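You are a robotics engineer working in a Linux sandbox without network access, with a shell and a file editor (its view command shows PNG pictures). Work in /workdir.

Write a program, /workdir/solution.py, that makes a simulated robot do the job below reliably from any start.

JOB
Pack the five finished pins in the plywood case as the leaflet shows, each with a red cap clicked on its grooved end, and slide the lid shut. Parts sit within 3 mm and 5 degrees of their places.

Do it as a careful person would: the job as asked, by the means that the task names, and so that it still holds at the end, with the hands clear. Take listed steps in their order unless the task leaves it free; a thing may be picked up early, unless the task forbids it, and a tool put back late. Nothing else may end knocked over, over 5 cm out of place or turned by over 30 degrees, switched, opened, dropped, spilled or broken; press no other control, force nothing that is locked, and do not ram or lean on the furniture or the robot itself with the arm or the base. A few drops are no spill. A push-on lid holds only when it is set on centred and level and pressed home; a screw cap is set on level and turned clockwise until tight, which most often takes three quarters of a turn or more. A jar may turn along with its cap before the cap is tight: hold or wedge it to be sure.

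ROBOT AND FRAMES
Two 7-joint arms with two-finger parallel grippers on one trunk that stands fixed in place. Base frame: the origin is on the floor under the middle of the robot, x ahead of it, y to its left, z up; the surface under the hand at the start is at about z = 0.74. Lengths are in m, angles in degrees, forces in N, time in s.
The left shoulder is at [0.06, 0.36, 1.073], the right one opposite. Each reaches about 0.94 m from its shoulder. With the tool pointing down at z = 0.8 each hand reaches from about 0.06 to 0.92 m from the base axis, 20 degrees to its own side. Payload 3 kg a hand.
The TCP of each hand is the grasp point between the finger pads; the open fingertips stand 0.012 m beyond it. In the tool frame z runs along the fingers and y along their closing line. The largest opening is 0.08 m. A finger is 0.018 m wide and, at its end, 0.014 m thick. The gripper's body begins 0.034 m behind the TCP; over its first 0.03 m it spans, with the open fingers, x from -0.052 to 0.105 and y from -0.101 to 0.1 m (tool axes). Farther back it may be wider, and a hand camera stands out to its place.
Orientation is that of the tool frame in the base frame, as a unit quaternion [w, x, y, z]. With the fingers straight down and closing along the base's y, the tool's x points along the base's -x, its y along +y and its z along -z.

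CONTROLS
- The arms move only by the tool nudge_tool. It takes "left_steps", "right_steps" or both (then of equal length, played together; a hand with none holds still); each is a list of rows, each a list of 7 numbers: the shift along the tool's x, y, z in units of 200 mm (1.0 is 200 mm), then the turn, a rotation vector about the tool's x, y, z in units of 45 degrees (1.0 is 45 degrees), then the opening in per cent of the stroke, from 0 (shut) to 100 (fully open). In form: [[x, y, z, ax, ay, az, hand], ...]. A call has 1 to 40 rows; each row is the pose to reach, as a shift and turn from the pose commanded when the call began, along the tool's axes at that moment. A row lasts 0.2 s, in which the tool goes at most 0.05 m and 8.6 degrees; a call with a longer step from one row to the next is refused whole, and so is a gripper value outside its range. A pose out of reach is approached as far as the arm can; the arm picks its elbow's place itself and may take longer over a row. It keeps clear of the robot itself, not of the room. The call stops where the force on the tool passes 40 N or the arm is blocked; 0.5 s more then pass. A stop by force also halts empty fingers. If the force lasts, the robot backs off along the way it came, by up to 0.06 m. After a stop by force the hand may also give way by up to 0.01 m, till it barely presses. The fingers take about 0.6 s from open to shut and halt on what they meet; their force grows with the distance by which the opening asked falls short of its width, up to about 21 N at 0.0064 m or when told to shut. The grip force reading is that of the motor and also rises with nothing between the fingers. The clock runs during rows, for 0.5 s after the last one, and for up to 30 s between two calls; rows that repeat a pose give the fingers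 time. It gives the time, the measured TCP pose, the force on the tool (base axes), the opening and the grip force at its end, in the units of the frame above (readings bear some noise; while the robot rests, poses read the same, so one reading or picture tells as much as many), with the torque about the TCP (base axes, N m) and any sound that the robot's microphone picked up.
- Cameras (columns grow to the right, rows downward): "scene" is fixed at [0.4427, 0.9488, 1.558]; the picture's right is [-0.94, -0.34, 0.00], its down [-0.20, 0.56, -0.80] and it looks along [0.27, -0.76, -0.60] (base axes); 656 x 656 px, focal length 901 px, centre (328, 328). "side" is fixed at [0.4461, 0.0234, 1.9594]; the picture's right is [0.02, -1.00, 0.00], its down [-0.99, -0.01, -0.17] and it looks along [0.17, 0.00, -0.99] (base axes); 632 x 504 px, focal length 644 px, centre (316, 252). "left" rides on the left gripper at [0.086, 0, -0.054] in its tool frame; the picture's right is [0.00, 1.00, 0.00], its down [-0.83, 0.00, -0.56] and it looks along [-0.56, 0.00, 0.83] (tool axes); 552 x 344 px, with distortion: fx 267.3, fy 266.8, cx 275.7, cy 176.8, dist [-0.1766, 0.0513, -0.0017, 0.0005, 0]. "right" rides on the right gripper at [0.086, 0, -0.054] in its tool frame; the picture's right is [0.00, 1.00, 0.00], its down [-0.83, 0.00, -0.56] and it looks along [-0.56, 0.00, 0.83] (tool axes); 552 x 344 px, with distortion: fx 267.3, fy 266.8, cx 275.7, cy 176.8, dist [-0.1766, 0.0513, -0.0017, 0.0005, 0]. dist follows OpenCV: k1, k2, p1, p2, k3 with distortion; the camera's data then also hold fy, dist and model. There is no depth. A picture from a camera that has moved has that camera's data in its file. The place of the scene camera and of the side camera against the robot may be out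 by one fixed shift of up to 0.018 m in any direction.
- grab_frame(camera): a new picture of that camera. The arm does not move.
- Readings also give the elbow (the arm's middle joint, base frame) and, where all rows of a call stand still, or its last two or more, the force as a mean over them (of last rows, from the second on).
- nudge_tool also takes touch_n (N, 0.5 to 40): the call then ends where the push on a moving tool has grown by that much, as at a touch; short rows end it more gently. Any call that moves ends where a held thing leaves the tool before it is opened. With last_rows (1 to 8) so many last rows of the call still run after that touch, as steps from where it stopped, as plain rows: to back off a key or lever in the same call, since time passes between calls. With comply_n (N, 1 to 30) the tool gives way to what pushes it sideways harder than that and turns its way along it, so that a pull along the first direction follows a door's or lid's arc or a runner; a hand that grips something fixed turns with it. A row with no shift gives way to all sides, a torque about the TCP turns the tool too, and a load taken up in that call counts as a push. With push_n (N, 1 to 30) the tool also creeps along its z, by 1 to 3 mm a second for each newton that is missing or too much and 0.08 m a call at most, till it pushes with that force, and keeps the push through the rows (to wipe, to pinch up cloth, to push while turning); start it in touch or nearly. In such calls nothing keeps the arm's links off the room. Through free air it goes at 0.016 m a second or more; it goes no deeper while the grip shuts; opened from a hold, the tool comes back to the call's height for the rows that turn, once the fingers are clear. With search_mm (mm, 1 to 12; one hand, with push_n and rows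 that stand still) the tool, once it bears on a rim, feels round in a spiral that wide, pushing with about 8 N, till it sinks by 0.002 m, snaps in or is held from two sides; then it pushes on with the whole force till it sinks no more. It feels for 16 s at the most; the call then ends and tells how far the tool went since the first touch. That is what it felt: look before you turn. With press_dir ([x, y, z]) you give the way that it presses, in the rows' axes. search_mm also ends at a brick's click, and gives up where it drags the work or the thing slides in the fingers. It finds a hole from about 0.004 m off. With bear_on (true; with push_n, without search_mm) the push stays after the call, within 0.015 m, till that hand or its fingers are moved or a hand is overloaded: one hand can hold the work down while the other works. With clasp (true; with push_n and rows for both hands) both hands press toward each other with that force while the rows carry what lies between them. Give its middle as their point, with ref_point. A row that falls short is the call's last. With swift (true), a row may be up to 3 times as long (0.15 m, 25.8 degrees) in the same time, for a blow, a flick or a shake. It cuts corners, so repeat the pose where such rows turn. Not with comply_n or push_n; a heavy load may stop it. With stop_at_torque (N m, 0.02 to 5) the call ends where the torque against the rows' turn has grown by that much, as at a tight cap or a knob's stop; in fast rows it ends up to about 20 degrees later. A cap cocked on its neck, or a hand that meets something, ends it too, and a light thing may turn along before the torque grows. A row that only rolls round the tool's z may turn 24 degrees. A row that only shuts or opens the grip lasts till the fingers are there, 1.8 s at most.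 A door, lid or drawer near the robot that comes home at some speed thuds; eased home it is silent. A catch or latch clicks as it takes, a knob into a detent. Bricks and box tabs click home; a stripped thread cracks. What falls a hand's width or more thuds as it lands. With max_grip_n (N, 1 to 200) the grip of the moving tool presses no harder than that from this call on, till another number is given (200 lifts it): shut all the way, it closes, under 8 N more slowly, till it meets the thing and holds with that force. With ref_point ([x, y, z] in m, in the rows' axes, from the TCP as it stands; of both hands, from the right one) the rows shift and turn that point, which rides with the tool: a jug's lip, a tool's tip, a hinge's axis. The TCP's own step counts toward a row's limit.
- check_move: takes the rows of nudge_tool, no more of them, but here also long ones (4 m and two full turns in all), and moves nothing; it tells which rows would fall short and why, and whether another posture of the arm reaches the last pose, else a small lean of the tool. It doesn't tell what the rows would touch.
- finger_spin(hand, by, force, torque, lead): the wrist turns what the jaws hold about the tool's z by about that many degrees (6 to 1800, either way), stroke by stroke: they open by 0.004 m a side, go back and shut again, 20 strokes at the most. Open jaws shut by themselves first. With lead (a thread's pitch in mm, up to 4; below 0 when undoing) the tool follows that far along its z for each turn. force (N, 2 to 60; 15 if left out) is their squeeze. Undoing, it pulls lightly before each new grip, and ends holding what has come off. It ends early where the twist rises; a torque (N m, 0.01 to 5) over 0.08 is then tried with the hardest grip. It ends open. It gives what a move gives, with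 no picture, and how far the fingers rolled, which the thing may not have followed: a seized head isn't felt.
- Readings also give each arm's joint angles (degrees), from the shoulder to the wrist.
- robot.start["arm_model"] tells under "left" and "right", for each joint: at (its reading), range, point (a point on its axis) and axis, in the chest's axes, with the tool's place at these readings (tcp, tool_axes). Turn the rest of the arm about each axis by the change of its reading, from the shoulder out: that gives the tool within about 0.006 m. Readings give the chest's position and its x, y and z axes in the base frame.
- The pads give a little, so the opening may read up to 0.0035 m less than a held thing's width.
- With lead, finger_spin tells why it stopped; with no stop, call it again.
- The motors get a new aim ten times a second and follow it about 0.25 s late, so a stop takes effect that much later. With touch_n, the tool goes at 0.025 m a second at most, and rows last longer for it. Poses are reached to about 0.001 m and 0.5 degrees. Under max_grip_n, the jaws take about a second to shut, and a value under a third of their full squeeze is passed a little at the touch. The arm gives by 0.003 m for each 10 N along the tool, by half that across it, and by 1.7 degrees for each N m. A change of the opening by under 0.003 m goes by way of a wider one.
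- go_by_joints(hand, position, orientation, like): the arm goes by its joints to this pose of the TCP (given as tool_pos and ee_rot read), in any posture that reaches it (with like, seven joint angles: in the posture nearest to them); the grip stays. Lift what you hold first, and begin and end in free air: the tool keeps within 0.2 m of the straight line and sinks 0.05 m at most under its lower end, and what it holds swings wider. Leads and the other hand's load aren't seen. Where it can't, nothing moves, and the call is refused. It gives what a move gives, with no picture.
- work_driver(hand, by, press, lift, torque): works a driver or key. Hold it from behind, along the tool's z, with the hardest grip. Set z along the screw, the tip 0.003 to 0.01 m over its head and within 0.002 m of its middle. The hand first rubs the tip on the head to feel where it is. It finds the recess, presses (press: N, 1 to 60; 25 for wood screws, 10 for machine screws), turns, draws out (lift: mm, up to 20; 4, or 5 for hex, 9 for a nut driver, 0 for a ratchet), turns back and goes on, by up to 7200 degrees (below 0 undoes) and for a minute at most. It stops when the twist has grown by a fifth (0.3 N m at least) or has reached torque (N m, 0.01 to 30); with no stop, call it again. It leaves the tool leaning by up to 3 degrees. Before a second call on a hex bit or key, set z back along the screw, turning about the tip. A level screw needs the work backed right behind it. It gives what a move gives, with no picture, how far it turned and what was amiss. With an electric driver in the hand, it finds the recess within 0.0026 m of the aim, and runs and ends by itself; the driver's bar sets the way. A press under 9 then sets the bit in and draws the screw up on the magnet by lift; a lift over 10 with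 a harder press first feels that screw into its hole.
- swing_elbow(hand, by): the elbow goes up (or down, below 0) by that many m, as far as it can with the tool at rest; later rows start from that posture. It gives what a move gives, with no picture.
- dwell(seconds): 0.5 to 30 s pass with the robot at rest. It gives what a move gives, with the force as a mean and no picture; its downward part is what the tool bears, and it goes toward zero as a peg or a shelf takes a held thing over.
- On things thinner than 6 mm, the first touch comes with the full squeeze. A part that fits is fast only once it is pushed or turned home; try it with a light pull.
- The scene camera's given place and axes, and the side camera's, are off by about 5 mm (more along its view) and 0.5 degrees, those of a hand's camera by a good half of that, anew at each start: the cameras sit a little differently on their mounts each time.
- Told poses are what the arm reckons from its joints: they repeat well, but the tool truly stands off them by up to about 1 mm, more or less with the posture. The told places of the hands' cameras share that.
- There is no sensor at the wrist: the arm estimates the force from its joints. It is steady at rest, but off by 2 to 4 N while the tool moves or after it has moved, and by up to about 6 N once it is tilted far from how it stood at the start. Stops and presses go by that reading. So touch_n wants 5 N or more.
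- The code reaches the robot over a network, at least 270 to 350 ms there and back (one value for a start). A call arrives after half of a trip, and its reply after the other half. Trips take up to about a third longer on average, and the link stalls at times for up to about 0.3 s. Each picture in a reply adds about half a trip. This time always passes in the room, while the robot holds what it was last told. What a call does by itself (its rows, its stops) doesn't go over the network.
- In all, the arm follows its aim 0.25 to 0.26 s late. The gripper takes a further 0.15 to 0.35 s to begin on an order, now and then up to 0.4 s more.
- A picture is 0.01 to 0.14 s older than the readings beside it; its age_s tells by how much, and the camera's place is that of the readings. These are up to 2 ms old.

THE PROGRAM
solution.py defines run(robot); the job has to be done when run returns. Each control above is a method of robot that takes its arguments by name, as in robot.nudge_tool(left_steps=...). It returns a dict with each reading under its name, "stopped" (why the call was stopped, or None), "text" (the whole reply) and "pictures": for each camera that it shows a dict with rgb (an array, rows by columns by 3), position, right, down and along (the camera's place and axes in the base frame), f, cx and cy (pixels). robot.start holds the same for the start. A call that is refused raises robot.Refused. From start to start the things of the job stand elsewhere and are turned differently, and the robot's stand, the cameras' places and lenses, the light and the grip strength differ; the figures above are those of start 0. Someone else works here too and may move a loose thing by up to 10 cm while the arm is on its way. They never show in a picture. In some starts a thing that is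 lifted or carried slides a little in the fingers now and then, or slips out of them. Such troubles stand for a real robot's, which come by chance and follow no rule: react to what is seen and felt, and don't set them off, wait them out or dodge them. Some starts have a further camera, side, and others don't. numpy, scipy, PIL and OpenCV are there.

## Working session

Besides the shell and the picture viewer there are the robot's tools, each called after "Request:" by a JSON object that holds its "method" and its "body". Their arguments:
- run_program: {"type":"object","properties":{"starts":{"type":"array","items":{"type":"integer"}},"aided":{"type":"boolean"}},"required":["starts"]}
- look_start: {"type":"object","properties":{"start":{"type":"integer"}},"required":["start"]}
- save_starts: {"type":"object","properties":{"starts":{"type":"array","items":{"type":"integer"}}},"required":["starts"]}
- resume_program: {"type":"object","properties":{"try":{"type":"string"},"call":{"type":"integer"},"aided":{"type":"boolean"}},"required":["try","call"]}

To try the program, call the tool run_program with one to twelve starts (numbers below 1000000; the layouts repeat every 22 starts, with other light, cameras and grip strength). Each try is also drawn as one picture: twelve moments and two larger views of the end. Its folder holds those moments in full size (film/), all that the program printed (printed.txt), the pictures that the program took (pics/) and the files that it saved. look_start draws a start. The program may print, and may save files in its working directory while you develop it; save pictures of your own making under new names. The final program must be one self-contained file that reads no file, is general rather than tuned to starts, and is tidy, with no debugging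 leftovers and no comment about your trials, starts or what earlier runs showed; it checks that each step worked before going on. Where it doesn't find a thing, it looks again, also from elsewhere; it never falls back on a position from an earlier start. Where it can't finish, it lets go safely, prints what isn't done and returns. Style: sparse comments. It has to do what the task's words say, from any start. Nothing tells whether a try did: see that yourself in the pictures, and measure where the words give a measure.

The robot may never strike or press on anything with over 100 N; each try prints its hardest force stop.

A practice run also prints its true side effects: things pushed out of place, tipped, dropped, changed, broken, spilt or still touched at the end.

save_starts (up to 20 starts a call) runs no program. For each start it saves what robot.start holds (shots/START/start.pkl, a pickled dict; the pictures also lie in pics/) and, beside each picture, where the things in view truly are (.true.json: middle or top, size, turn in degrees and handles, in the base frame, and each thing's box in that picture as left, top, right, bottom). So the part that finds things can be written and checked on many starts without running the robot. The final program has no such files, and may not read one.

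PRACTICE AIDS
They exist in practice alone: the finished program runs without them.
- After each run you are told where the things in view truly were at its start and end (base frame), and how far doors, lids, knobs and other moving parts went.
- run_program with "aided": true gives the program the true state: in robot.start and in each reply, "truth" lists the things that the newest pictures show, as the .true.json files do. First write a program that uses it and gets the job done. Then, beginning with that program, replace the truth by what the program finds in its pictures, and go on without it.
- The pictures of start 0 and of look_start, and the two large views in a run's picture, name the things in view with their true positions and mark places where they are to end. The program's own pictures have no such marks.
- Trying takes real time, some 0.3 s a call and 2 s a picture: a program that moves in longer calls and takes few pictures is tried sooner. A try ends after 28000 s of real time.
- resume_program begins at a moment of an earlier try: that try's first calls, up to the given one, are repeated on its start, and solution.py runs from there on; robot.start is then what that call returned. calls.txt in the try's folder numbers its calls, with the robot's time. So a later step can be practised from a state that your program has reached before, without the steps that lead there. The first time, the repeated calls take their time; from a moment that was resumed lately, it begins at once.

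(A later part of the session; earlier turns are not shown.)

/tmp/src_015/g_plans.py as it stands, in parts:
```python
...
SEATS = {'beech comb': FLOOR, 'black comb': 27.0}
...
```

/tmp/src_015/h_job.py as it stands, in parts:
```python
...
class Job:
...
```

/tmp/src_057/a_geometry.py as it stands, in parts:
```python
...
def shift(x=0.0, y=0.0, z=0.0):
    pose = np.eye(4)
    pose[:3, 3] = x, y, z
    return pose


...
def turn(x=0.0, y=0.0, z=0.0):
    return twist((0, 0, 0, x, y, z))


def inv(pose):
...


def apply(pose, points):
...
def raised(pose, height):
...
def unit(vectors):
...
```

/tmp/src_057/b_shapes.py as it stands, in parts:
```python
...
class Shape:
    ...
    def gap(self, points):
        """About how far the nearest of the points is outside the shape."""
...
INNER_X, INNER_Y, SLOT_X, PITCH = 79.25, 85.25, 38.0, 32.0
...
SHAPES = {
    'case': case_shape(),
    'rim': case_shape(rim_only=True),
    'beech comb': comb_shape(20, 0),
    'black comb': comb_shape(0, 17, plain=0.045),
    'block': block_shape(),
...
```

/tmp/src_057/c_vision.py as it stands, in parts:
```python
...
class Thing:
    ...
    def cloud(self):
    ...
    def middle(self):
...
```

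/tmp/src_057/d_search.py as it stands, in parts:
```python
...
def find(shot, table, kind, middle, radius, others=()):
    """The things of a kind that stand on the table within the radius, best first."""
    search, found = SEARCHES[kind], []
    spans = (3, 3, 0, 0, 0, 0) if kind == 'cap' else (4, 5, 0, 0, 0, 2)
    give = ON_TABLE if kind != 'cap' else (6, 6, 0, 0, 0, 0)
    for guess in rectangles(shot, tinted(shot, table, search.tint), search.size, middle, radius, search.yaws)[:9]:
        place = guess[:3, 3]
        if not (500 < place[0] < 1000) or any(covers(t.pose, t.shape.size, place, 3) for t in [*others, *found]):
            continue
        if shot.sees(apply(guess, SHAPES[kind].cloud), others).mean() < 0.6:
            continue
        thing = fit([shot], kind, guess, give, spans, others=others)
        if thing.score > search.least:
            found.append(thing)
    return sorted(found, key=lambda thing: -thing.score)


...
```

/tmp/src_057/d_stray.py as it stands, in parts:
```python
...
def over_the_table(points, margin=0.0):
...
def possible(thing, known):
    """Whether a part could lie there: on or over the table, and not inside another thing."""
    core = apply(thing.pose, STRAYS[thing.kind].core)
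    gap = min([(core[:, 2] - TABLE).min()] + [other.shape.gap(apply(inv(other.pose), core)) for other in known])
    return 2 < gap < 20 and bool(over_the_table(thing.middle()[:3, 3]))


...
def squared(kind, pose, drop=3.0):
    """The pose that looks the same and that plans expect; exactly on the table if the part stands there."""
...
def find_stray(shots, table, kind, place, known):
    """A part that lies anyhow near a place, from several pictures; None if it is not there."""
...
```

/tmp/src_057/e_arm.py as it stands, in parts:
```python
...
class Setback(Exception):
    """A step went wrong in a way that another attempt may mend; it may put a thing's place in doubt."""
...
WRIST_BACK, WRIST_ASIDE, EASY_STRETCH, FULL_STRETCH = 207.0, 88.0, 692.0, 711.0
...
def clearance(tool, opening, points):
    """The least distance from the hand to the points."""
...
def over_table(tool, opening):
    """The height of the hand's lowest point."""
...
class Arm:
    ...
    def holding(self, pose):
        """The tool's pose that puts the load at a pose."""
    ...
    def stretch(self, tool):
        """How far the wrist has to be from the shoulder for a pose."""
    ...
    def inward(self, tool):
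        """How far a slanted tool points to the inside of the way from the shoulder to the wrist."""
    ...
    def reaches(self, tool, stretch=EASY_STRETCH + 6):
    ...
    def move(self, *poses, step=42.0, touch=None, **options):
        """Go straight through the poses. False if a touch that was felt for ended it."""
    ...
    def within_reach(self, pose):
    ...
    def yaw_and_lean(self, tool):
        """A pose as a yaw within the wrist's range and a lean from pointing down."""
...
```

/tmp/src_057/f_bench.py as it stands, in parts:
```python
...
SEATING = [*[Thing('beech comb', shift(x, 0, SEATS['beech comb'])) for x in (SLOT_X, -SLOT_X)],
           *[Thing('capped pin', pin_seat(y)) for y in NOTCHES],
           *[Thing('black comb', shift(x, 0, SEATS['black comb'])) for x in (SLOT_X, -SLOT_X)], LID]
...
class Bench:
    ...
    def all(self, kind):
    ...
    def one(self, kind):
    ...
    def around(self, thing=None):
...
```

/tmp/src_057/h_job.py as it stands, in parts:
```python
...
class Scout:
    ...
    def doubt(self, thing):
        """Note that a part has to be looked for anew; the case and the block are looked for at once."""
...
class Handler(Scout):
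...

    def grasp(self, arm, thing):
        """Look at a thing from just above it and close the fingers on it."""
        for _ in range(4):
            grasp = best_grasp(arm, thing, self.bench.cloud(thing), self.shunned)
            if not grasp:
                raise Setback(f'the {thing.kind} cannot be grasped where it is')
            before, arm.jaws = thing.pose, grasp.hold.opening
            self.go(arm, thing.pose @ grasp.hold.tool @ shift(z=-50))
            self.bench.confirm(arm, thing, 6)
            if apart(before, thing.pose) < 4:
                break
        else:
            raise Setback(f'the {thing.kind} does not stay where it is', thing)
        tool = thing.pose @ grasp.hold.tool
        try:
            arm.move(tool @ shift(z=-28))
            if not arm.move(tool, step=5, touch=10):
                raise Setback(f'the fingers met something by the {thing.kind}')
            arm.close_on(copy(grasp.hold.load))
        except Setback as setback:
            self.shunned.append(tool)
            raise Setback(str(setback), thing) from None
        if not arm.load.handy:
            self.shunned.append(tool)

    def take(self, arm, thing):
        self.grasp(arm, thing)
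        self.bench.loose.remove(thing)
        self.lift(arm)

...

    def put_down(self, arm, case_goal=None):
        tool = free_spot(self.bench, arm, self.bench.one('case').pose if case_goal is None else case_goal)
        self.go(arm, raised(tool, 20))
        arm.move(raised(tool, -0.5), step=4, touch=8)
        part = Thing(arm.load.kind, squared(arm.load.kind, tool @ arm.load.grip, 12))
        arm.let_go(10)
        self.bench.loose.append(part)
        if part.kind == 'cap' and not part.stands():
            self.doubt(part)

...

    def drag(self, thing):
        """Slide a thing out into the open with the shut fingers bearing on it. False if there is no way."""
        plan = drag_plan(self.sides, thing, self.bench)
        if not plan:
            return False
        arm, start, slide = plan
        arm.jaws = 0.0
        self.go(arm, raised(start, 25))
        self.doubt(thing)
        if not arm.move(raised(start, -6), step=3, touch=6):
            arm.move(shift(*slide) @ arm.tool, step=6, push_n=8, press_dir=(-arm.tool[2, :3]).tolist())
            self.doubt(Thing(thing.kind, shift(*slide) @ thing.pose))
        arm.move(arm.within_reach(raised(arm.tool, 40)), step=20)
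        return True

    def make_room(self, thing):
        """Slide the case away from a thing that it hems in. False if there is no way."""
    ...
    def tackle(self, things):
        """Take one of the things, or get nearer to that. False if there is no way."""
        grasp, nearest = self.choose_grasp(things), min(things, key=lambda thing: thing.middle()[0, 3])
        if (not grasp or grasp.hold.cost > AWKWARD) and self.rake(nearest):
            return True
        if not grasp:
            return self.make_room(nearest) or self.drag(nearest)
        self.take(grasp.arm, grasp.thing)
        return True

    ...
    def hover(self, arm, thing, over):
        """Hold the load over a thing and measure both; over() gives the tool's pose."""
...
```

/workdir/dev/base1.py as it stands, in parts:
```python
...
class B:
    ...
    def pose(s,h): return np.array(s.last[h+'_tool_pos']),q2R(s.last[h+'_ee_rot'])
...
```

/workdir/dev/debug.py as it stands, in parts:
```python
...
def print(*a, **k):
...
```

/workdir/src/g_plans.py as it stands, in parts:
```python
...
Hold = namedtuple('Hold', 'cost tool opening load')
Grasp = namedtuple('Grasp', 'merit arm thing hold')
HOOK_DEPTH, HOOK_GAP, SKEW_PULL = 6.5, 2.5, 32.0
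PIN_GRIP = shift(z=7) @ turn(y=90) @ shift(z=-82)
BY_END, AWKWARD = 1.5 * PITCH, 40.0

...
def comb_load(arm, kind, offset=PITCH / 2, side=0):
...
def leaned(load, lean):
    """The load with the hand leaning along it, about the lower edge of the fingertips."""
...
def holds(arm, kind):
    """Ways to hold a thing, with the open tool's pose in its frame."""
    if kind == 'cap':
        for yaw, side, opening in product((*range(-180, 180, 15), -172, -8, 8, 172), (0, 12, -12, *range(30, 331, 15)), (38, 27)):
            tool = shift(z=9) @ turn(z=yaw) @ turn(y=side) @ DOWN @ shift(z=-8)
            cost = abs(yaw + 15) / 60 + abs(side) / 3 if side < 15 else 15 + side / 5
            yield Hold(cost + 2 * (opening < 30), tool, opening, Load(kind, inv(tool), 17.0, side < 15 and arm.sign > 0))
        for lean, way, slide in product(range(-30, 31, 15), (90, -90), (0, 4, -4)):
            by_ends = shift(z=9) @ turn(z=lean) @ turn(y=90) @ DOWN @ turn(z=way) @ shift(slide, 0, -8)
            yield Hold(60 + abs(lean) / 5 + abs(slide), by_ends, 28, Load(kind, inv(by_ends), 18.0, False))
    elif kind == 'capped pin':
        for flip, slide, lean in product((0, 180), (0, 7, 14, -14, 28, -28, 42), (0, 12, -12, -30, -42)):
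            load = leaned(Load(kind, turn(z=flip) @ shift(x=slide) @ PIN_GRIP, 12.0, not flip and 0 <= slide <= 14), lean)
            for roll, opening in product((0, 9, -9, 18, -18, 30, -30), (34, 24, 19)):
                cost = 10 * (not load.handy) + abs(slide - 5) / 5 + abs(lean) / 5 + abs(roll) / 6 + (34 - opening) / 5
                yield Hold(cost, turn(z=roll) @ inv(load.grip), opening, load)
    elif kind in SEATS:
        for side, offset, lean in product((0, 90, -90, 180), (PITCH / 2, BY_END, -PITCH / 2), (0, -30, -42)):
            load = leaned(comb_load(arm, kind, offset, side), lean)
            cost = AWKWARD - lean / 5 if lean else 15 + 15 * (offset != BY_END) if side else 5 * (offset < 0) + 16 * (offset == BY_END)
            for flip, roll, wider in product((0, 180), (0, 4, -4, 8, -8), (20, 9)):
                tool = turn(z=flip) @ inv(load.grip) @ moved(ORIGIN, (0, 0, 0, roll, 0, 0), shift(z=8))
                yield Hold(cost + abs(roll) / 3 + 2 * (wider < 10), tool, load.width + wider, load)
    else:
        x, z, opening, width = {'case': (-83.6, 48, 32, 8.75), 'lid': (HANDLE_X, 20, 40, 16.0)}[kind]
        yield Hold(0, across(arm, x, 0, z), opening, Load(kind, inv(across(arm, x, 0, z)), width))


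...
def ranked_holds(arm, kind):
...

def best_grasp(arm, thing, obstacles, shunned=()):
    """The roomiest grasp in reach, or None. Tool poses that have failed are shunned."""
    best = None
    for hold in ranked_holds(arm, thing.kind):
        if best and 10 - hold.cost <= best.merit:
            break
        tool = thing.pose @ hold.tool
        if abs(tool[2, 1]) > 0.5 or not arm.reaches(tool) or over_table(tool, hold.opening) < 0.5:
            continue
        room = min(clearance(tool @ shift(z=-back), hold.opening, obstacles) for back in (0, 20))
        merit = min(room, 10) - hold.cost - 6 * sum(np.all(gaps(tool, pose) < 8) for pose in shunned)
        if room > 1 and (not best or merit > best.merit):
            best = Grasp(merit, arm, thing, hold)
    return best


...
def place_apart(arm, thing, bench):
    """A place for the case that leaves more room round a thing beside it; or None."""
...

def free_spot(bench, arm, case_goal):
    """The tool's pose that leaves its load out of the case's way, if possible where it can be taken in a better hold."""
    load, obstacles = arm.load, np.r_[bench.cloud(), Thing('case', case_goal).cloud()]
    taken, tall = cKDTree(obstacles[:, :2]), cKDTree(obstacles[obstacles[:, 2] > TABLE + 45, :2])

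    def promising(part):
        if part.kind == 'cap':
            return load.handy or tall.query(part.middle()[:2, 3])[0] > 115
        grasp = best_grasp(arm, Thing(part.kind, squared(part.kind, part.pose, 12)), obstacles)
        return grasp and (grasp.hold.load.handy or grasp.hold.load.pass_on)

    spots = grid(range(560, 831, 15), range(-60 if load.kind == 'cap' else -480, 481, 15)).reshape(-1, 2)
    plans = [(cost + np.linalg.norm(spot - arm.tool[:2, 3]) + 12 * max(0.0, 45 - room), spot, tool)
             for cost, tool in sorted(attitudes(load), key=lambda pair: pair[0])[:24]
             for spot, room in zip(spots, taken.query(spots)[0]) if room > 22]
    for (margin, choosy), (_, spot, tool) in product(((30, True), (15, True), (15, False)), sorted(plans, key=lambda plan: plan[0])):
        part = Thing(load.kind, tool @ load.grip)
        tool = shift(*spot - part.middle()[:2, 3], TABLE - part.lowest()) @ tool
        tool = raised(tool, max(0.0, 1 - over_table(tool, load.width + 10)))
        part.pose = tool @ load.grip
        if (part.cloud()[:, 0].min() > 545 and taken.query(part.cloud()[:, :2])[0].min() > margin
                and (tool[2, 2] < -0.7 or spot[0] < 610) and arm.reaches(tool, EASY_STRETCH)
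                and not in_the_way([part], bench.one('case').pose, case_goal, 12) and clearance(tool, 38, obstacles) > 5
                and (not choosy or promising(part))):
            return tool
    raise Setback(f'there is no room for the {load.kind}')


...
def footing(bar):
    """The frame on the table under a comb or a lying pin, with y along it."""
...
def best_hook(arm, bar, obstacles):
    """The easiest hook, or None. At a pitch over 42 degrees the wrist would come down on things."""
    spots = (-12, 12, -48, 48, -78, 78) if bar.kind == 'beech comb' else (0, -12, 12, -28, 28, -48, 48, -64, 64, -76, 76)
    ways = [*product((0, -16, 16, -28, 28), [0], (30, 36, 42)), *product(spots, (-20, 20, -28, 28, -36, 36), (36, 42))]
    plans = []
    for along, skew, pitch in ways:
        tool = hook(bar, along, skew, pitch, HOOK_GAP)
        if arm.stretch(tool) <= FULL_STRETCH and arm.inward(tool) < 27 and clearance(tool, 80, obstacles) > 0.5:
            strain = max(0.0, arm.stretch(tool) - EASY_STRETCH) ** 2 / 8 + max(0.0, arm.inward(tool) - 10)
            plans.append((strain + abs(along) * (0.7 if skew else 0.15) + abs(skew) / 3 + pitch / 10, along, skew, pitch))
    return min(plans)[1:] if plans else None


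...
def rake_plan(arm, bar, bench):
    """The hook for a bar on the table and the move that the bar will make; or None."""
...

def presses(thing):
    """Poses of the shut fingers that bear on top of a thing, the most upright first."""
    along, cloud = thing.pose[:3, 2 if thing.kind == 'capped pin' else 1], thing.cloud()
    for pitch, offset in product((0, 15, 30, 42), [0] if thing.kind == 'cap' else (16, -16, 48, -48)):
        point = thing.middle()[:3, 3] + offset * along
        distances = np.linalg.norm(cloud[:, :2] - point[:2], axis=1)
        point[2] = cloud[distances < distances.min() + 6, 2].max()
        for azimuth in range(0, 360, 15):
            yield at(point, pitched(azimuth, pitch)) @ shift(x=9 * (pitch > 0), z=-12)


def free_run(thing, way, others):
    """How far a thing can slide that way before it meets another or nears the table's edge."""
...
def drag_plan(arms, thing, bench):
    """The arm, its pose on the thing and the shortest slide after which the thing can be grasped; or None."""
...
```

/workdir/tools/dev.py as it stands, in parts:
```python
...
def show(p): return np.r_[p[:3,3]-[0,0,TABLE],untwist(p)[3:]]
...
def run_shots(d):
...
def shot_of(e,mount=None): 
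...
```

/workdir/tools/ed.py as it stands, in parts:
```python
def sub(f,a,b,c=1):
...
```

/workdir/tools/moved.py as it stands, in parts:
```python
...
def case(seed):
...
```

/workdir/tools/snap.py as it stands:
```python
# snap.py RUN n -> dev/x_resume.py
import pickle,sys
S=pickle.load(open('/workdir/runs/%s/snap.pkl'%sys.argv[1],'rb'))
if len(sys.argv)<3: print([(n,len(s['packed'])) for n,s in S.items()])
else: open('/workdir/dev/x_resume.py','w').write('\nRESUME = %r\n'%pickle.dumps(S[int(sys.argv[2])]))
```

```bash
cd /workdir && ./py - <<'EOF'
from ed import *
f='src/g_plans.py'
sub(f,"(-12, 12, -48, 48, -78, 78) if bar.kind == 'beech comb' else (0, -12, 12, -28, 28, -48, 48, -64, 64, -76, 76)","(-12, 12, -48, 48) if bar.kind == 'beech comb' else (0, -12, 12, -28, 28, -48, 48, -64, 64)")
sub(f,"BY_END, AWKWARD = 1.5 * PITCH, 40.0","BY_END, LAST_NOTCH, AWKWARD = 1.5 * PITCH, 2 * PITCH - 8, 40.0")
sub(f,'''    """Ways to hold a thing, with the open tool's pose in its frame."""''','''    """Ways to hold a thing, with the open tool's pose in its frame. A rod is a black comb that is held to reach with."""''')
sub(f,'''    else:
        x, z, opening, width =''','''    elif kind == 'rod':
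        load = leaned(comb_load(arm, 'black comb', -LAST_NOTCH), -42)
        load.grip = load.grip @ shift(z=4)
        for flip in (0, 180):
            yield Hold(0, turn(z=flip) @ inv(load.grip), 32, load)
    else:
        x, z, opening, width =''')
sub(f,"def best_grasp(arm, thing, obstacles, shunned=()):","def best_grasp(arm, thing, obstacles, shunned=(), use=None):")
sub(f,"for hold in ranked_holds(arm, thing.kind):","for hold in ranked_holds(arm, use or thing.kind):")
sub(f,"def free_spot(bench, arm, case_goal):","def free_spot(bench, arm, case_goal, use=None):")
sub(f,'''squared(part.kind, part.pose, 12)), obstacles)
        return grasp and (grasp.hold.load.handy or grasp.hold.load.pass_on)''','''squared(part.kind, part.pose, 12)), obstacles, use=use)
        return grasp and (use or grasp.hold.load.handy or grasp.hold.load.pass_on)''')
sub(f,'''def presses(thing):''','''def rod_over(arm, bar, skew, slope):
    """The pose of a rod whose last notch lies on a bar's far edge."""
    back, _, top = apply(inv(footing(bar)), bar.cloud()).max(0)
    edge = footing(bar) @ shift(back - 2, 0, top - 5) @ turn(z=skew) @ turn(y=slope)
    return edge @ shift(-LAST_NOTCH) @ turn(z=-90 * arm.sign)


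def rod_plan(arm, bar, bench):
    """The rod's skew and the longest pull that has room; or None."""
    obstacles, grip = bench.cloud(bar), next(holds(arm, 'rod')).load.grip
    for length, skew in product(range(120, 39, -20), (0, 10, -10, 20, -20)):
        rod, pull = rod_over(arm, bar, skew, ROD_SLOPE), -length * (footing(bar) @ turn(z=skew))[:3, 0]
        stations = [shift(*part * pull) @ rod for part in np.linspace(0, 1, 7)]
        if (all(arm.reaches(pose @ inv(grip), FULL_STRETCH - 4) and clearance(pose @ inv(grip), 12, obstacles) > 3
                and SHAPES['black comb'].gap(apply(inv(pose), obstacles)) > 3 for pose in stations)
                and free_run(bar, unit(pull), bench.around(bar)) > length + 20):
            return skew, pull
    return None


def presses(thing):''')
sub(f,"HOOK_DEPTH, HOOK_GAP, SKEW_PULL = 6.5, 2.5, 32.0","HOOK_DEPTH, HOOK_GAP, SKEW_PULL, ROD_SLOPE = 6.5, 2.5, 32.0, 17.0")
f='src/h_job.py'
sub(f,"    def grasp(self, arm, thing):","    def grasp(self, arm, thing, use=None):")
sub(f,"grasp = best_grasp(arm, thing, self.bench.cloud(thing), self.shunned)\n","grasp = best_grasp(arm, thing, self.bench.cloud(thing), self.shunned, use)\n")
sub(f,'''    def take(self, arm, thing):
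        self.grasp(arm, thing)''','''    def take(self, arm, thing, use=None):
        self.grasp(arm, thing, use)''')
sub(f,'''    def put_down(self, arm, case_goal=None):
        tool = free_spot(self.bench, arm, self.bench.one('case').pose if case_goal is None else case_goal)''','''    def put_down(self, arm, case_goal=None, use=None):
        tool = free_spot(self.bench, arm, self.bench.one('case').pose if case_goal is None else case_goal, use)''')
sub(f,'''    def drag(self, thing):''','''    def fish(self, bar):
        """Draw a black comb that the fingers cannot reach nearer with the one from the case. False if there is no way."""
        arm, bench = self.left, self.bench
        plan = bar.kind == 'black comb' and bench.packed and bench.packed[-1].kind == bar.kind and rod_plan(arm, bar, bench)
        if not plan:
            return False
        skew, pull = plan
        bench.loose.append(Thing(bar.kind, bench.one('case').pose @ bench.packed.pop().pose))
        self.take(arm, bench.loose[-1])
        self.put_down(arm, use='rod')
        self.take(arm, bench.loose[-1], 'rod')
        self.hover(arm, bar, lambda: shift(-30, 0, 95) @ arm.holding(rod_over(arm, bar, skew, 0)))
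        start = arm.holding(rod_over(arm, bar, skew, ROD_SLOPE))
        arm.move(arm.within_reach(raised(start, 30)), step=15)
        if not arm.move(start, shift(*pull) @ start, step=5, touch=10):
            raise Setback(f'the hand met something while it drew the {bar.kind} nearer', bar)
        bar.pose = shift(*pull) @ bar.pose
        arm.move(raised(arm.tool, 50), step=15)
        self.put_down(arm)
        self.doubt(bar)
        return True

    def drag(self, thing):''')
sub(f,"return self.make_room(nearest) or self.drag(nearest)","return self.make_room(nearest) or self.drag(nearest) or self.fish(nearest)")
f='src/d_stray.py'
sub(f,"bool(over_the_table(thing.middle()[:3, 3]))","bool(over_the_table(thing.middle()[:3, 3], 70 * (thing.kind in SEATS)))")
sub('src/d_search.py',"500 < place[0] < 1000","500 < place[0] < 1030")
EOF
cat > /tmp/t_270.py <<'EOF'
from dev import *
class R:
    start=pickle.load(open('/workdir/shots/0/start.pkl','rb'))
E={e['n']:e for e in run_shots('/workdir/runs/057_start270')}
for ns in ((291,293,295),(297,299,301)):
    e=E[ns[-1]]; kind,place,known=e['stray']
    t=find_stray([shot_of(E[n]) for n in ns],e['table'],kind,place,[Thing(*k) for k in known]); print(ns,t and (show(t.pose),t.score))
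    if t: bar=t
job=Job(R()); b=job.bench; s=E[301]['state']; b.loose=[Thing(*t) for t in s['loose']]+[bar]; b.leaflet=s['leaflet']; b.packed=[SEATING[k] for k in s['packed']]; b.drawn=5
arm=job.left; t0=time.time()
print('rake',rake_plan(arm,bar,b),'drag',drag_plan(list(job.sides),bar,b),'room',place_apart(job.right,bar,b),time.time()-t0)
plan=rod_plan(arm,bar,b); print(plan,time.time()-t0, 'free', free_run(bar,-footing(bar)[:3,0],b.around(bar)))
rod=Thing('black comb',b.one('case').pose@b.packed.pop().pose); b.loose.append(rod)
g=best_grasp(arm,rod,b.cloud(rod)); print(g.merit,g.hold.cost); b.loose.remove(rod); arm.load=g.hold.load; arm.tool=rod.pose@g.hold.tool
tool=free_spot(b,arm,b.one('case').pose,'rod'); rod=Thing('black comb',squared('black comb',tool@arm.load.grip,12)); print(show(rod.pose),time.time()-t0)
g=best_grasp(arm,rod,b.cloud(),use='rod'); T=rod.pose@g.hold.tool; print(g.merit,show(T),arm.stretch(T),arm.inward(T),over_table(T,32))
arm.load=g.hold.load
for sl in (0,17):
    T=arm.holding(rod_over(arm,bar,plan[0],sl)); print(show(T),arm.yaw_and_lean(T),arm.stretch(T))
bar.pose=shift(*plan[1])@bar.pose; arm.tool=raised(shift(*plan[1])@T,50)
tool=free_spot(b,arm,b.one('case').pose); print(show(tool@arm.load.grip),time.time()-t0)
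EOF
./py /tmp/t_270.py
```

```text
(291, 293, 295) (array([996.83, 234.75,   0.  ,   0.  ,   0.  ,  24.86]), 0.9456655762471312)
(297, 299, 301) (array([997.67, 234.75,   0.  ,   0.  ,   0.  ,  24.95]), 0.8679404115973991)
rake None drag None room None 3.577061414718628
(-10, array([-115.94,  -30.97,   -0.  ])) 3.755930185317993 free 170
-1.1666666666666665 2.6666666666666665
[635. 240.   0.   0.   0. -30.] 5.420854091644287
9.113584391189647 [ 601.77  182.44   18.27 -130.96  -75.61  -50.27] 494.8056540050764 -92.19671242017046 2.9999999999999556
[ 882.97  204.83   30.27 -161.84  -21.24  -62.13] (-165.04562111152268, array([ 10.84, -40.58,   0.  ])) 671.9980662502626
[ 893.3   207.59   65.28 -171.18  -22.47  -37.95] (-165.04562111152268, array([  6.45, -24.15,   0.  ])) 696.3995019347221
[635. 240.   0.   0.   0. -30.] 5.869308948516846
```

```bash
cd /workdir; ls; ls src tools dev; cat tools/build.sh; wc -l src/*; ls runs | tail -15
```

```text
__pycache__
dev
pics
py
runs
shots
solution.py
src
start0
tools
view
dev:
base0.py
base1.py
debug.py
x_beech.py
x_bind.py
x_cfg.py
x_drag.py
x_drop.py
x_ins.py
x_lay.py
x_lay2.py
x_lid.py
x_off.py
x_reach.py
x_resume.py
x_side.py
x_stop.py
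x_survey.py
x_var.py
x_watch.py

src:
a_geometry.py
b_shapes.py
c_vision.py
d_search.py
d_stray.py
e_arm.py
f_bench.py
g_plans.py
h_job.py
i_job.py

tools:
axial_stat.py
build.sh
comb_stat.py
cover.py
dev.py
drift_stat.py
ed.py
fit0.py
geo.py
held_test.py
hollow.py
hollow2.py
kin.py
layouts.py
montage.py
moved.py
plan_test.py
q_stat.py
score_stat.py
see.py
snap.py
stats.py
stray_lib.py
tr.sh
zoom.py
#!/bin/bash
# build.sh final | build.sh [extra dev files]
cd /workdir
if [ "$1" = final ]; then cat src/[a-z]_*.py > solution.py; else cat src/[a-z]_*.py "$@" dev/debug.py > solution.py; fi
python3 -m py_compile solution.py && wc -l solution.py
   133 src/a_geometry.py
   139 src/b_shapes.py
   239 src/c_vision.py
   102 src/d_search.py
   176 src/d_stray.py
   228 src/e_arm.py
   119 src/f_bench.py
   316 src/g_plans.py
   388 src/h_job.py
   209 src/i_job.py
  2049 total
054_start291
055_start281
056_start284
057_start268
057_start269
057_start270
057_start271
057_start272
057_start273
057_start274
057_start275
057_start276
057_start277
057_start278
057_start279
```

```bash
cd /workdir; diff -ru /tmp/src_057 src | head -400
```

```text
diff -ru /tmp/src_057/d_search.py src/d_search.py
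--- /tmp/src_057/d_search.py	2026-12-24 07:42:33.621146437 +0000
+++ src/d_search.py	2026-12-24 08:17:44.000936937 +0000
@@ -80,7 +80,7 @@
     give = ON_TABLE if kind != 'cap' else (6, 6, 0, 0, 0, 0)
     for guess in rectangles(shot, tinted(shot, table, search.tint), search.size, middle, radius, search.yaws)[:9]:
         place = guess[:3, 3]
-        if not (500 < place[0] < 1000) or any(covers(t.pose, t.shape.size, place, 3) for t in [*others, *found]):
+        if not (500 < place[0] < 1030) or any(covers(t.pose, t.shape.size, place, 3) for t in [*others, *found]):
             continue
         if shot.sees(apply(guess, SHAPES[kind].cloud), others).mean() < 0.6:
             continue
diff -ru /tmp/src_057/d_stray.py src/d_stray.py
--- /tmp/src_057/d_stray.py	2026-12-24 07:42:33.621254197 +0000
+++ src/d_stray.py	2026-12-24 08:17:44.000836387 +0000
@@ -90,7 +90,7 @@
     """Whether a part could lie there: on or over the table, and not inside another thing."""
     core = apply(thing.pose, STRAYS[thing.kind].core)
     gap = min([(core[:, 2] - TABLE).min()] + [other.shape.gap(apply(inv(other.pose), core)) for other in known])
-    return 2 < gap < 20 and bool(over_the_table(thing.middle()[:3, 3]))
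+    return 2 < gap < 20 and bool(over_the_table(thing.middle()[:3, 3], 70 * (thing.kind in SEATS)))
 
 
 def edges_in_space(clues, heights):
diff -ru /tmp/src_057/g_plans.py src/g_plans.py
--- /tmp/src_057/g_plans.py	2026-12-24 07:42:33.621188647 +0000
+++ src/g_plans.py	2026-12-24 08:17:43.999987247 +0000
@@ -2,9 +2,9 @@
 
 Hold = namedtuple('Hold', 'cost tool opening load')
 Grasp = namedtuple('Grasp', 'merit arm thing hold')
-HOOK_DEPTH, HOOK_GAP, SKEW_PULL = 6.5, 2.5, 32.0
+HOOK_DEPTH, HOOK_GAP, SKEW_PULL, ROD_SLOPE = 6.5, 2.5, 32.0, 17.0
 PIN_GRIP = shift(z=7) @ turn(y=90) @ shift(z=-82)
-BY_END, AWKWARD = 1.5 * PITCH, 40.0
+BY_END, LAST_NOTCH, AWKWARD = 1.5 * PITCH, 2 * PITCH - 8, 40.0
 
 
 def across(arm, x, y, z):
@@ -26,7 +26,7 @@
 
 
 def holds(arm, kind):
-    """Ways to hold a thing, with the open tool's pose in its frame."""
+    """Ways to hold a thing, with the open tool's pose in its frame. A rod is a black comb that is held to reach with."""
     if kind == 'cap':
         for yaw, side, opening in product((*range(-180, 180, 15), -172, -8, 8, 172), (0, 12, -12, *range(30, 331, 15)), (38, 27)):
             tool = shift(z=9) @ turn(z=yaw) @ turn(y=side) @ DOWN @ shift(z=-8)
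@@ -48,6 +48,11 @@
             for flip, roll, wider in product((0, 180), (0, 4, -4, 8, -8), (20, 9)):
                 tool = turn(z=flip) @ inv(load.grip) @ moved(ORIGIN, (0, 0, 0, roll, 0, 0), shift(z=8))
                 yield Hold(cost + abs(roll) / 3 + 2 * (wider < 10), tool, load.width + wider, load)
+    elif kind == 'rod':
+        load = leaned(comb_load(arm, 'black comb', -LAST_NOTCH), -42)
+        load.grip = load.grip @ shift(z=4)
+        for flip in (0, 180):
+            yield Hold(0, turn(z=flip) @ inv(load.grip), 32, load)
     else:
         x, z, opening, width = {'case': (-83.6, 48, 32, 8.75), 'lid': (HANDLE_X, 20, 40, 16.0)}[kind]
         yield Hold(0, across(arm, x, 0, z), opening, Load(kind, inv(across(arm, x, 0, z)), width))
@@ -58,10 +63,10 @@
     return sorted(holds(arm, kind), key=lambda hold: hold.cost)
 
 
-def best_grasp(arm, thing, obstacles, shunned=()):
+def best_grasp(arm, thing, obstacles, shunned=(), use=None):
     """The roomiest grasp in reach, or None. Tool poses that have failed are shunned."""
     best = None
-    for hold in ranked_holds(arm, thing.kind):
+    for hold in ranked_holds(arm, use or thing.kind):
         if best and 10 - hold.cost <= best.merit:
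             break
         tool = thing.pose @ hold.tool
@@ -98,7 +103,7 @@
     """The things that hinder the case's slide or would be boxed in by it."""
     size, way = SHAPES['case'].size, [slid(start, end, part) for part in (0.2, 0.4, 0.6, 0.8)]
     return [thing for thing in things if any(covers(pose, size, thing.cloud(), margin) for pose in way)
-            or covers(end, size, thing.cloud(), 42 if thing.kind == 'cap' else margin + 4)]
+            or covers(end, size, thing.cloud(), margin + (36 if thing.kind == 'cap' else 4))]
 
 
 def work_place(bench, tools):
@@ -149,7 +154,7 @@
         yield cost + abs(pitch), tool
 
 
-def free_spot(bench, arm, case_goal):
+def free_spot(bench, arm, case_goal, use=None):
     """The tool's pose that leaves its load out of the case's way, if possible where it can be taken in a better hold."""
     load, obstacles = arm.load, np.r_[bench.cloud(), Thing('case', case_goal).cloud()]
     taken, tall = cKDTree(obstacles[:, :2]), cKDTree(obstacles[obstacles[:, 2] > TABLE + 45, :2])
@@ -157,8 +162,8 @@
     def promising(part):
         if part.kind == 'cap':
             return load.handy or tall.query(part.middle()[:2, 3])[0] > 115
-        grasp = best_grasp(arm, Thing(part.kind, squared(part.kind, part.pose, 12)), obstacles)
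-        return grasp and (grasp.hold.load.handy or grasp.hold.load.pass_on)
+        grasp = best_grasp(arm, Thing(part.kind, squared(part.kind, part.pose, 12)), obstacles, use=use)
+        return grasp and (use or grasp.hold.load.handy or grasp.hold.load.pass_on)
 
     spots = grid(range(560, 831, 15), range(-60 if load.kind == 'cap' else -480, 481, 15)).reshape(-1, 2)
     plans = [(cost + np.linalg.norm(spot - arm.tool[:2, 3]) + 12 * max(0.0, 45 - room), spot, tool)
@@ -171,7 +176,7 @@
         part.pose = tool @ load.grip
         if (part.cloud()[:, 0].min() > 545 and taken.query(part.cloud()[:, :2])[0].min() > margin
                 and (tool[2, 2] < -0.7 or spot[0] < 610) and arm.reaches(tool, EASY_STRETCH)
-                and not in_the_way([part], bench.one('case').pose, case_goal) and clearance(tool, 38, obstacles) > 5
+                and not in_the_way([part], bench.one('case').pose, case_goal, 12) and clearance(tool, 38, obstacles) > 5
                 and (not choosy or promising(part))):
             return tool
     raise Setback(f'there is no room for the {load.kind}')
@@ -205,7 +210,7 @@
 
 def best_hook(arm, bar, obstacles):
     """The easiest hook, or None. At a pitch over 42 degrees the wrist would come down on things."""
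-    spots = (-12, 12, -48, 48) if bar.kind == 'beech comb' else (0, -12, 12, -28, 28, -48, 48)
+    spots = (-12, 12, -48, 48) if bar.kind == 'beech comb' else (0, -12, 12, -28, 28, -48, 48, -64, 64)
     ways = [*product((0, -16, 16, -28, 28), [0], (30, 36, 42)), *product(spots, (-20, 20, -28, 28, -36, 36), (36, 42))]
     plans = []
     for along, skew, pitch in ways:
@@ -249,6 +254,26 @@
     return None if move is None else (*hooked, move)
 
 
+def rod_over(arm, bar, skew, slope):
+    """The pose of a rod whose last notch lies on a bar's far edge."""
+    back, _, top = apply(inv(footing(bar)), bar.cloud()).max(0)
+    edge = footing(bar) @ shift(back - 2, 0, top - 5) @ turn(z=skew) @ turn(y=slope)
+    return edge @ shift(-LAST_NOTCH) @ turn(z=-90 * arm.sign)
+
+
+def rod_plan(arm, bar, bench):
+    """The rod's skew and the longest pull that has room; or None."""
+    obstacles, grip = bench.cloud(bar), next(holds(arm, 'rod')).load.grip
+    for length, skew in product(range(120, 39, -20), (0, 10, -10, 20, -20)):
+        rod, pull = rod_over(arm, bar, skew, ROD_SLOPE), -length * (footing(bar) @ turn(z=skew))[:3, 0]
+        stations = [shift(*part * pull) @ rod for part in np.linspace(0, 1, 7)]
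+        if (all(arm.reaches(pose @ inv(grip), FULL_STRETCH - 4) and clearance(pose @ inv(grip), 12, obstacles) > 3
+                and SHAPES['black comb'].gap(apply(inv(pose), obstacles)) > 3 for pose in stations)
+                and free_run(bar, unit(pull), bench.around(bar)) > length + 20):
+            return skew, pull
+    return None
+
+
 def presses(thing):
     """Poses of the shut fingers that bear on top of a thing, the most upright first."""
     along, cloud = thing.pose[:3, 2 if thing.kind == 'capped pin' else 1], thing.cloud()
diff -ru /tmp/src_057/h_job.py src/h_job.py
--- /tmp/src_057/h_job.py	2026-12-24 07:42:33.621206437 +0000
+++ src/h_job.py	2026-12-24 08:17:44.000541847 +0000
@@ -153,10 +153,10 @@
                   for thing in things for hand in ([arm] if thing.stands() and thing.pose[1, 3] * arm.sign > 0 else self.sides)]
         return max(filter(None, grasps), key=lambda grasp: grasp.merit + 12 * (grasp.arm is arm), default=None)
 
-    def grasp(self, arm, thing):
+    def grasp(self, arm, thing, use=None):
         """Look at a thing from just above it and close the fingers on it."""
         for _ in range(4):
-            grasp = best_grasp(arm, thing, self.bench.cloud(thing), self.shunned)
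+            grasp = best_grasp(arm, thing, self.bench.cloud(thing), self.shunned, use)
             if not grasp:
                 raise Setback(f'the {thing.kind} cannot be grasped where it is')
             before, arm.jaws = thing.pose, grasp.hold.opening
@@ -178,8 +178,8 @@
         if not arm.load.handy:
             self.shunned.append(tool)
 
-    def take(self, arm, thing):
-        self.grasp(arm, thing)
+    def take(self, arm, thing, use=None):
+        self.grasp(arm, thing, use)
         self.bench.loose.remove(thing)
         self.lift(arm)
 
@@ -200,8 +200,8 @@
         if np.any(slips > (13, 4.5, 8)):
             raise Setback(f'the {seen.kind} has shifted in the fingers')
 
-    def put_down(self, arm, case_goal=None):
-        tool = free_spot(self.bench, arm, self.bench.one('case').pose if case_goal is None else case_goal)
+    def put_down(self, arm, case_goal=None, use=None):
+        tool = free_spot(self.bench, arm, self.bench.one('case').pose if case_goal is None else case_goal, use)
         self.go(arm, raised(tool, 20))
         arm.move(raised(tool, -0.5), step=4, touch=8)
         part = Thing(arm.load.kind, squared(arm.load.kind, tool @ arm.load.grip, 12))
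@@ -253,6 +253,28 @@
         bench.confirm(arm, bar, 8)
         return True
 
+    def fish(self, bar):
+        """Draw a black comb that the fingers cannot reach nearer with the one from the case. False if there is no way."""
+        arm, bench = self.left, self.bench
+        plan = bar.kind == 'black comb' and bench.packed and bench.packed[-1].kind == bar.kind and rod_plan(arm, bar, bench)
+        if not plan:
+            return False
+        skew, pull = plan
+        bench.loose.append(Thing(bar.kind, bench.one('case').pose @ bench.packed.pop().pose))
+        self.take(arm, bench.loose[-1])
+        self.put_down(arm, use='rod')
+        self.take(arm, bench.loose[-1], 'rod')
+        self.hover(arm, bar, lambda: shift(-30, 0, 95) @ arm.holding(rod_over(arm, bar, skew, 0)))
+        start = arm.holding(rod_over(arm, bar, skew, ROD_SLOPE))
+        arm.move(arm.within_reach(raised(start, 30)), step=15)
+        if not arm.move(start, shift(*pull) @ start, step=5, touch=10):
+            raise Setback(f'the hand met something while it drew the {bar.kind} nearer', bar)
+        bar.pose = shift(*pull) @ bar.pose
+        arm.move(raised(arm.tool, 50), step=15)
+        self.put_down(arm)
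+        self.doubt(bar)
+        return True
+
     def drag(self, thing):
         """Slide a thing out into the open with the shut fingers bearing on it. False if there is no way."""
         plan = drag_plan(self.sides, thing, self.bench)
@@ -283,7 +305,7 @@
         if (not grasp or grasp.hold.cost > AWKWARD) and self.rake(nearest):
             return True
         if not grasp:
-            return self.make_room(nearest) or self.drag(nearest)
+            return self.make_room(nearest) or self.drag(nearest) or self.fish(nearest)
         self.take(grasp.arm, grasp.thing)
         return True
 
```

```bash
cd /workdir; ./py tools/snap.py 057_start270 289 | tail -5; tools/build.sh dev/x_resume.py; cat dev/x_stop.py; tail -c 300 dev/x_resume.py | tail -3 | cut -c1-200
```

```text
2150 solution.py

_pn = Job.pack_next
def _stop(self):
    if len(self.bench.packed) >= STOP_AT: raise Impasse('test over')
    _pn(self)
Job.pack_next = _stop
x00\x00\x00\x00\x00\x00\x00\x00\x00\x00\x00\x00\x00\x00\x00\x00\x00\x00\x00\x00\x00\x00\x00\x00\x00\x00\x00\x00\x00\x00\xf0?\x94t\x94bh\x06h\tK\x00\x85\x94h\x0b\x87\x94R\x94(K\x01K\x03\x85\x94h;\x89C\
```

Request:
{"method": "resume_program", "body": {"try": "057_start270", "call": 289}}

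```text
start 270: the program ran to its end; ended at 1366 s after 262 calls; force stops 1, the hardest at 40 N; side effects: drain block tipped; high comb on the floor; drain block on the floor; picture: runs/058_start270/film.png
truly, at the start (base frame, m): plywood case middle [0.798, -0.045, 0.769], turned -89.0 degrees; beech comb middle [0.904, -0.251, 0.75], turned -106.0 degrees; black comb middle [0.849, 0.226, 0.748], turned -93.0 degrees; beech comb middle [0.795, -0.291, 0.75], turned -88.0 degrees; black comb middle [0.919, 0.233, 0.748], turned -67.0 degrees; finished steel pin middle [0.757, 0.337, 0.823], turned -84.0 degrees; finished steel pin middle [0.761, 0.292, 0.823], turned -84.0 degrees; finished steel pin middle [0.766, 0.247, 0.823], turned -84.0 degrees; finished steel pin middle [0.771, 0.202, 0.823], turned -84.0 degrees; finished steel pin middle [0.776, 0.158, 0.823], turned -84.0 degrees; sliding plywood lid middle [0.646, -0.347, 0.752], turned -75.0 degrees; red end cap middle [0.557, 0.307, 0.749], turned -97.0 degrees; red end cap middle [0.685, 0.166, 0.749], turned -61.0 degrees; red end cap middle [0.585, 0.128, 0.749], turned -121.0 degrees; red end cap middle [0.588, 0.208, 0.749], turned -61.0 degrees; red end cap middle [0.592, 0.17, 0.749], turned -59.0 degrees
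truly, at the end (base frame, m): plywood case middle [0.689, -0.082, 0.769], turned -89.0 degrees; beech comb middle [0.651, -0.082, 0.756], turned -89.0 degrees; black comb middle [0.379, 0.255, 0.006], turned 48.0 degrees; beech comb middle [0.727, -0.081, 0.756], turned -89.0 degrees; black comb middle [0.727, -0.081, 0.775], turned -89.0 degrees; finished steel pin middle [0.687, -0.017, 0.766], turned -89.0 degrees; finished steel pin middle [0.689, -0.145, 0.766], turned -89.0 degrees; finished steel pin middle [0.687, -0.049, 0.766], turned -89.0 degrees; finished steel pin middle [0.689, -0.113, 0.766], turned -89.0 degrees; finished steel pin middle [0.69, -0.081, 0.766], turned -89.0 degrees; sliding plywood lid middle [0.646, -0.347, 0.752], turned -75.0 degrees; red end cap middle [0.756, -0.016, 0.766], turned -89.0 degrees; red end cap middle [0.758, -0.144, 0.766], turned -89.0 degrees; red end cap middle [0.759, -0.08, 0.766], turned -89.0 degrees; red end cap middle [0.756, -0.048, 0.766], turned 91.0 degrees; red end cap middle [0.758, -0.112, 0.766], turned -89.0 degrees
[369] Setback: the left arm did not get there (stopped in row 3 (left hand): the force on the tool passed its limit at 40 N (the readings are from after the stop); the commanded pose is now the measured one).
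[552] Not done, as a black comb is nowhere to be seen. Still to go in: 1 x black comb, 1 x lid.
```

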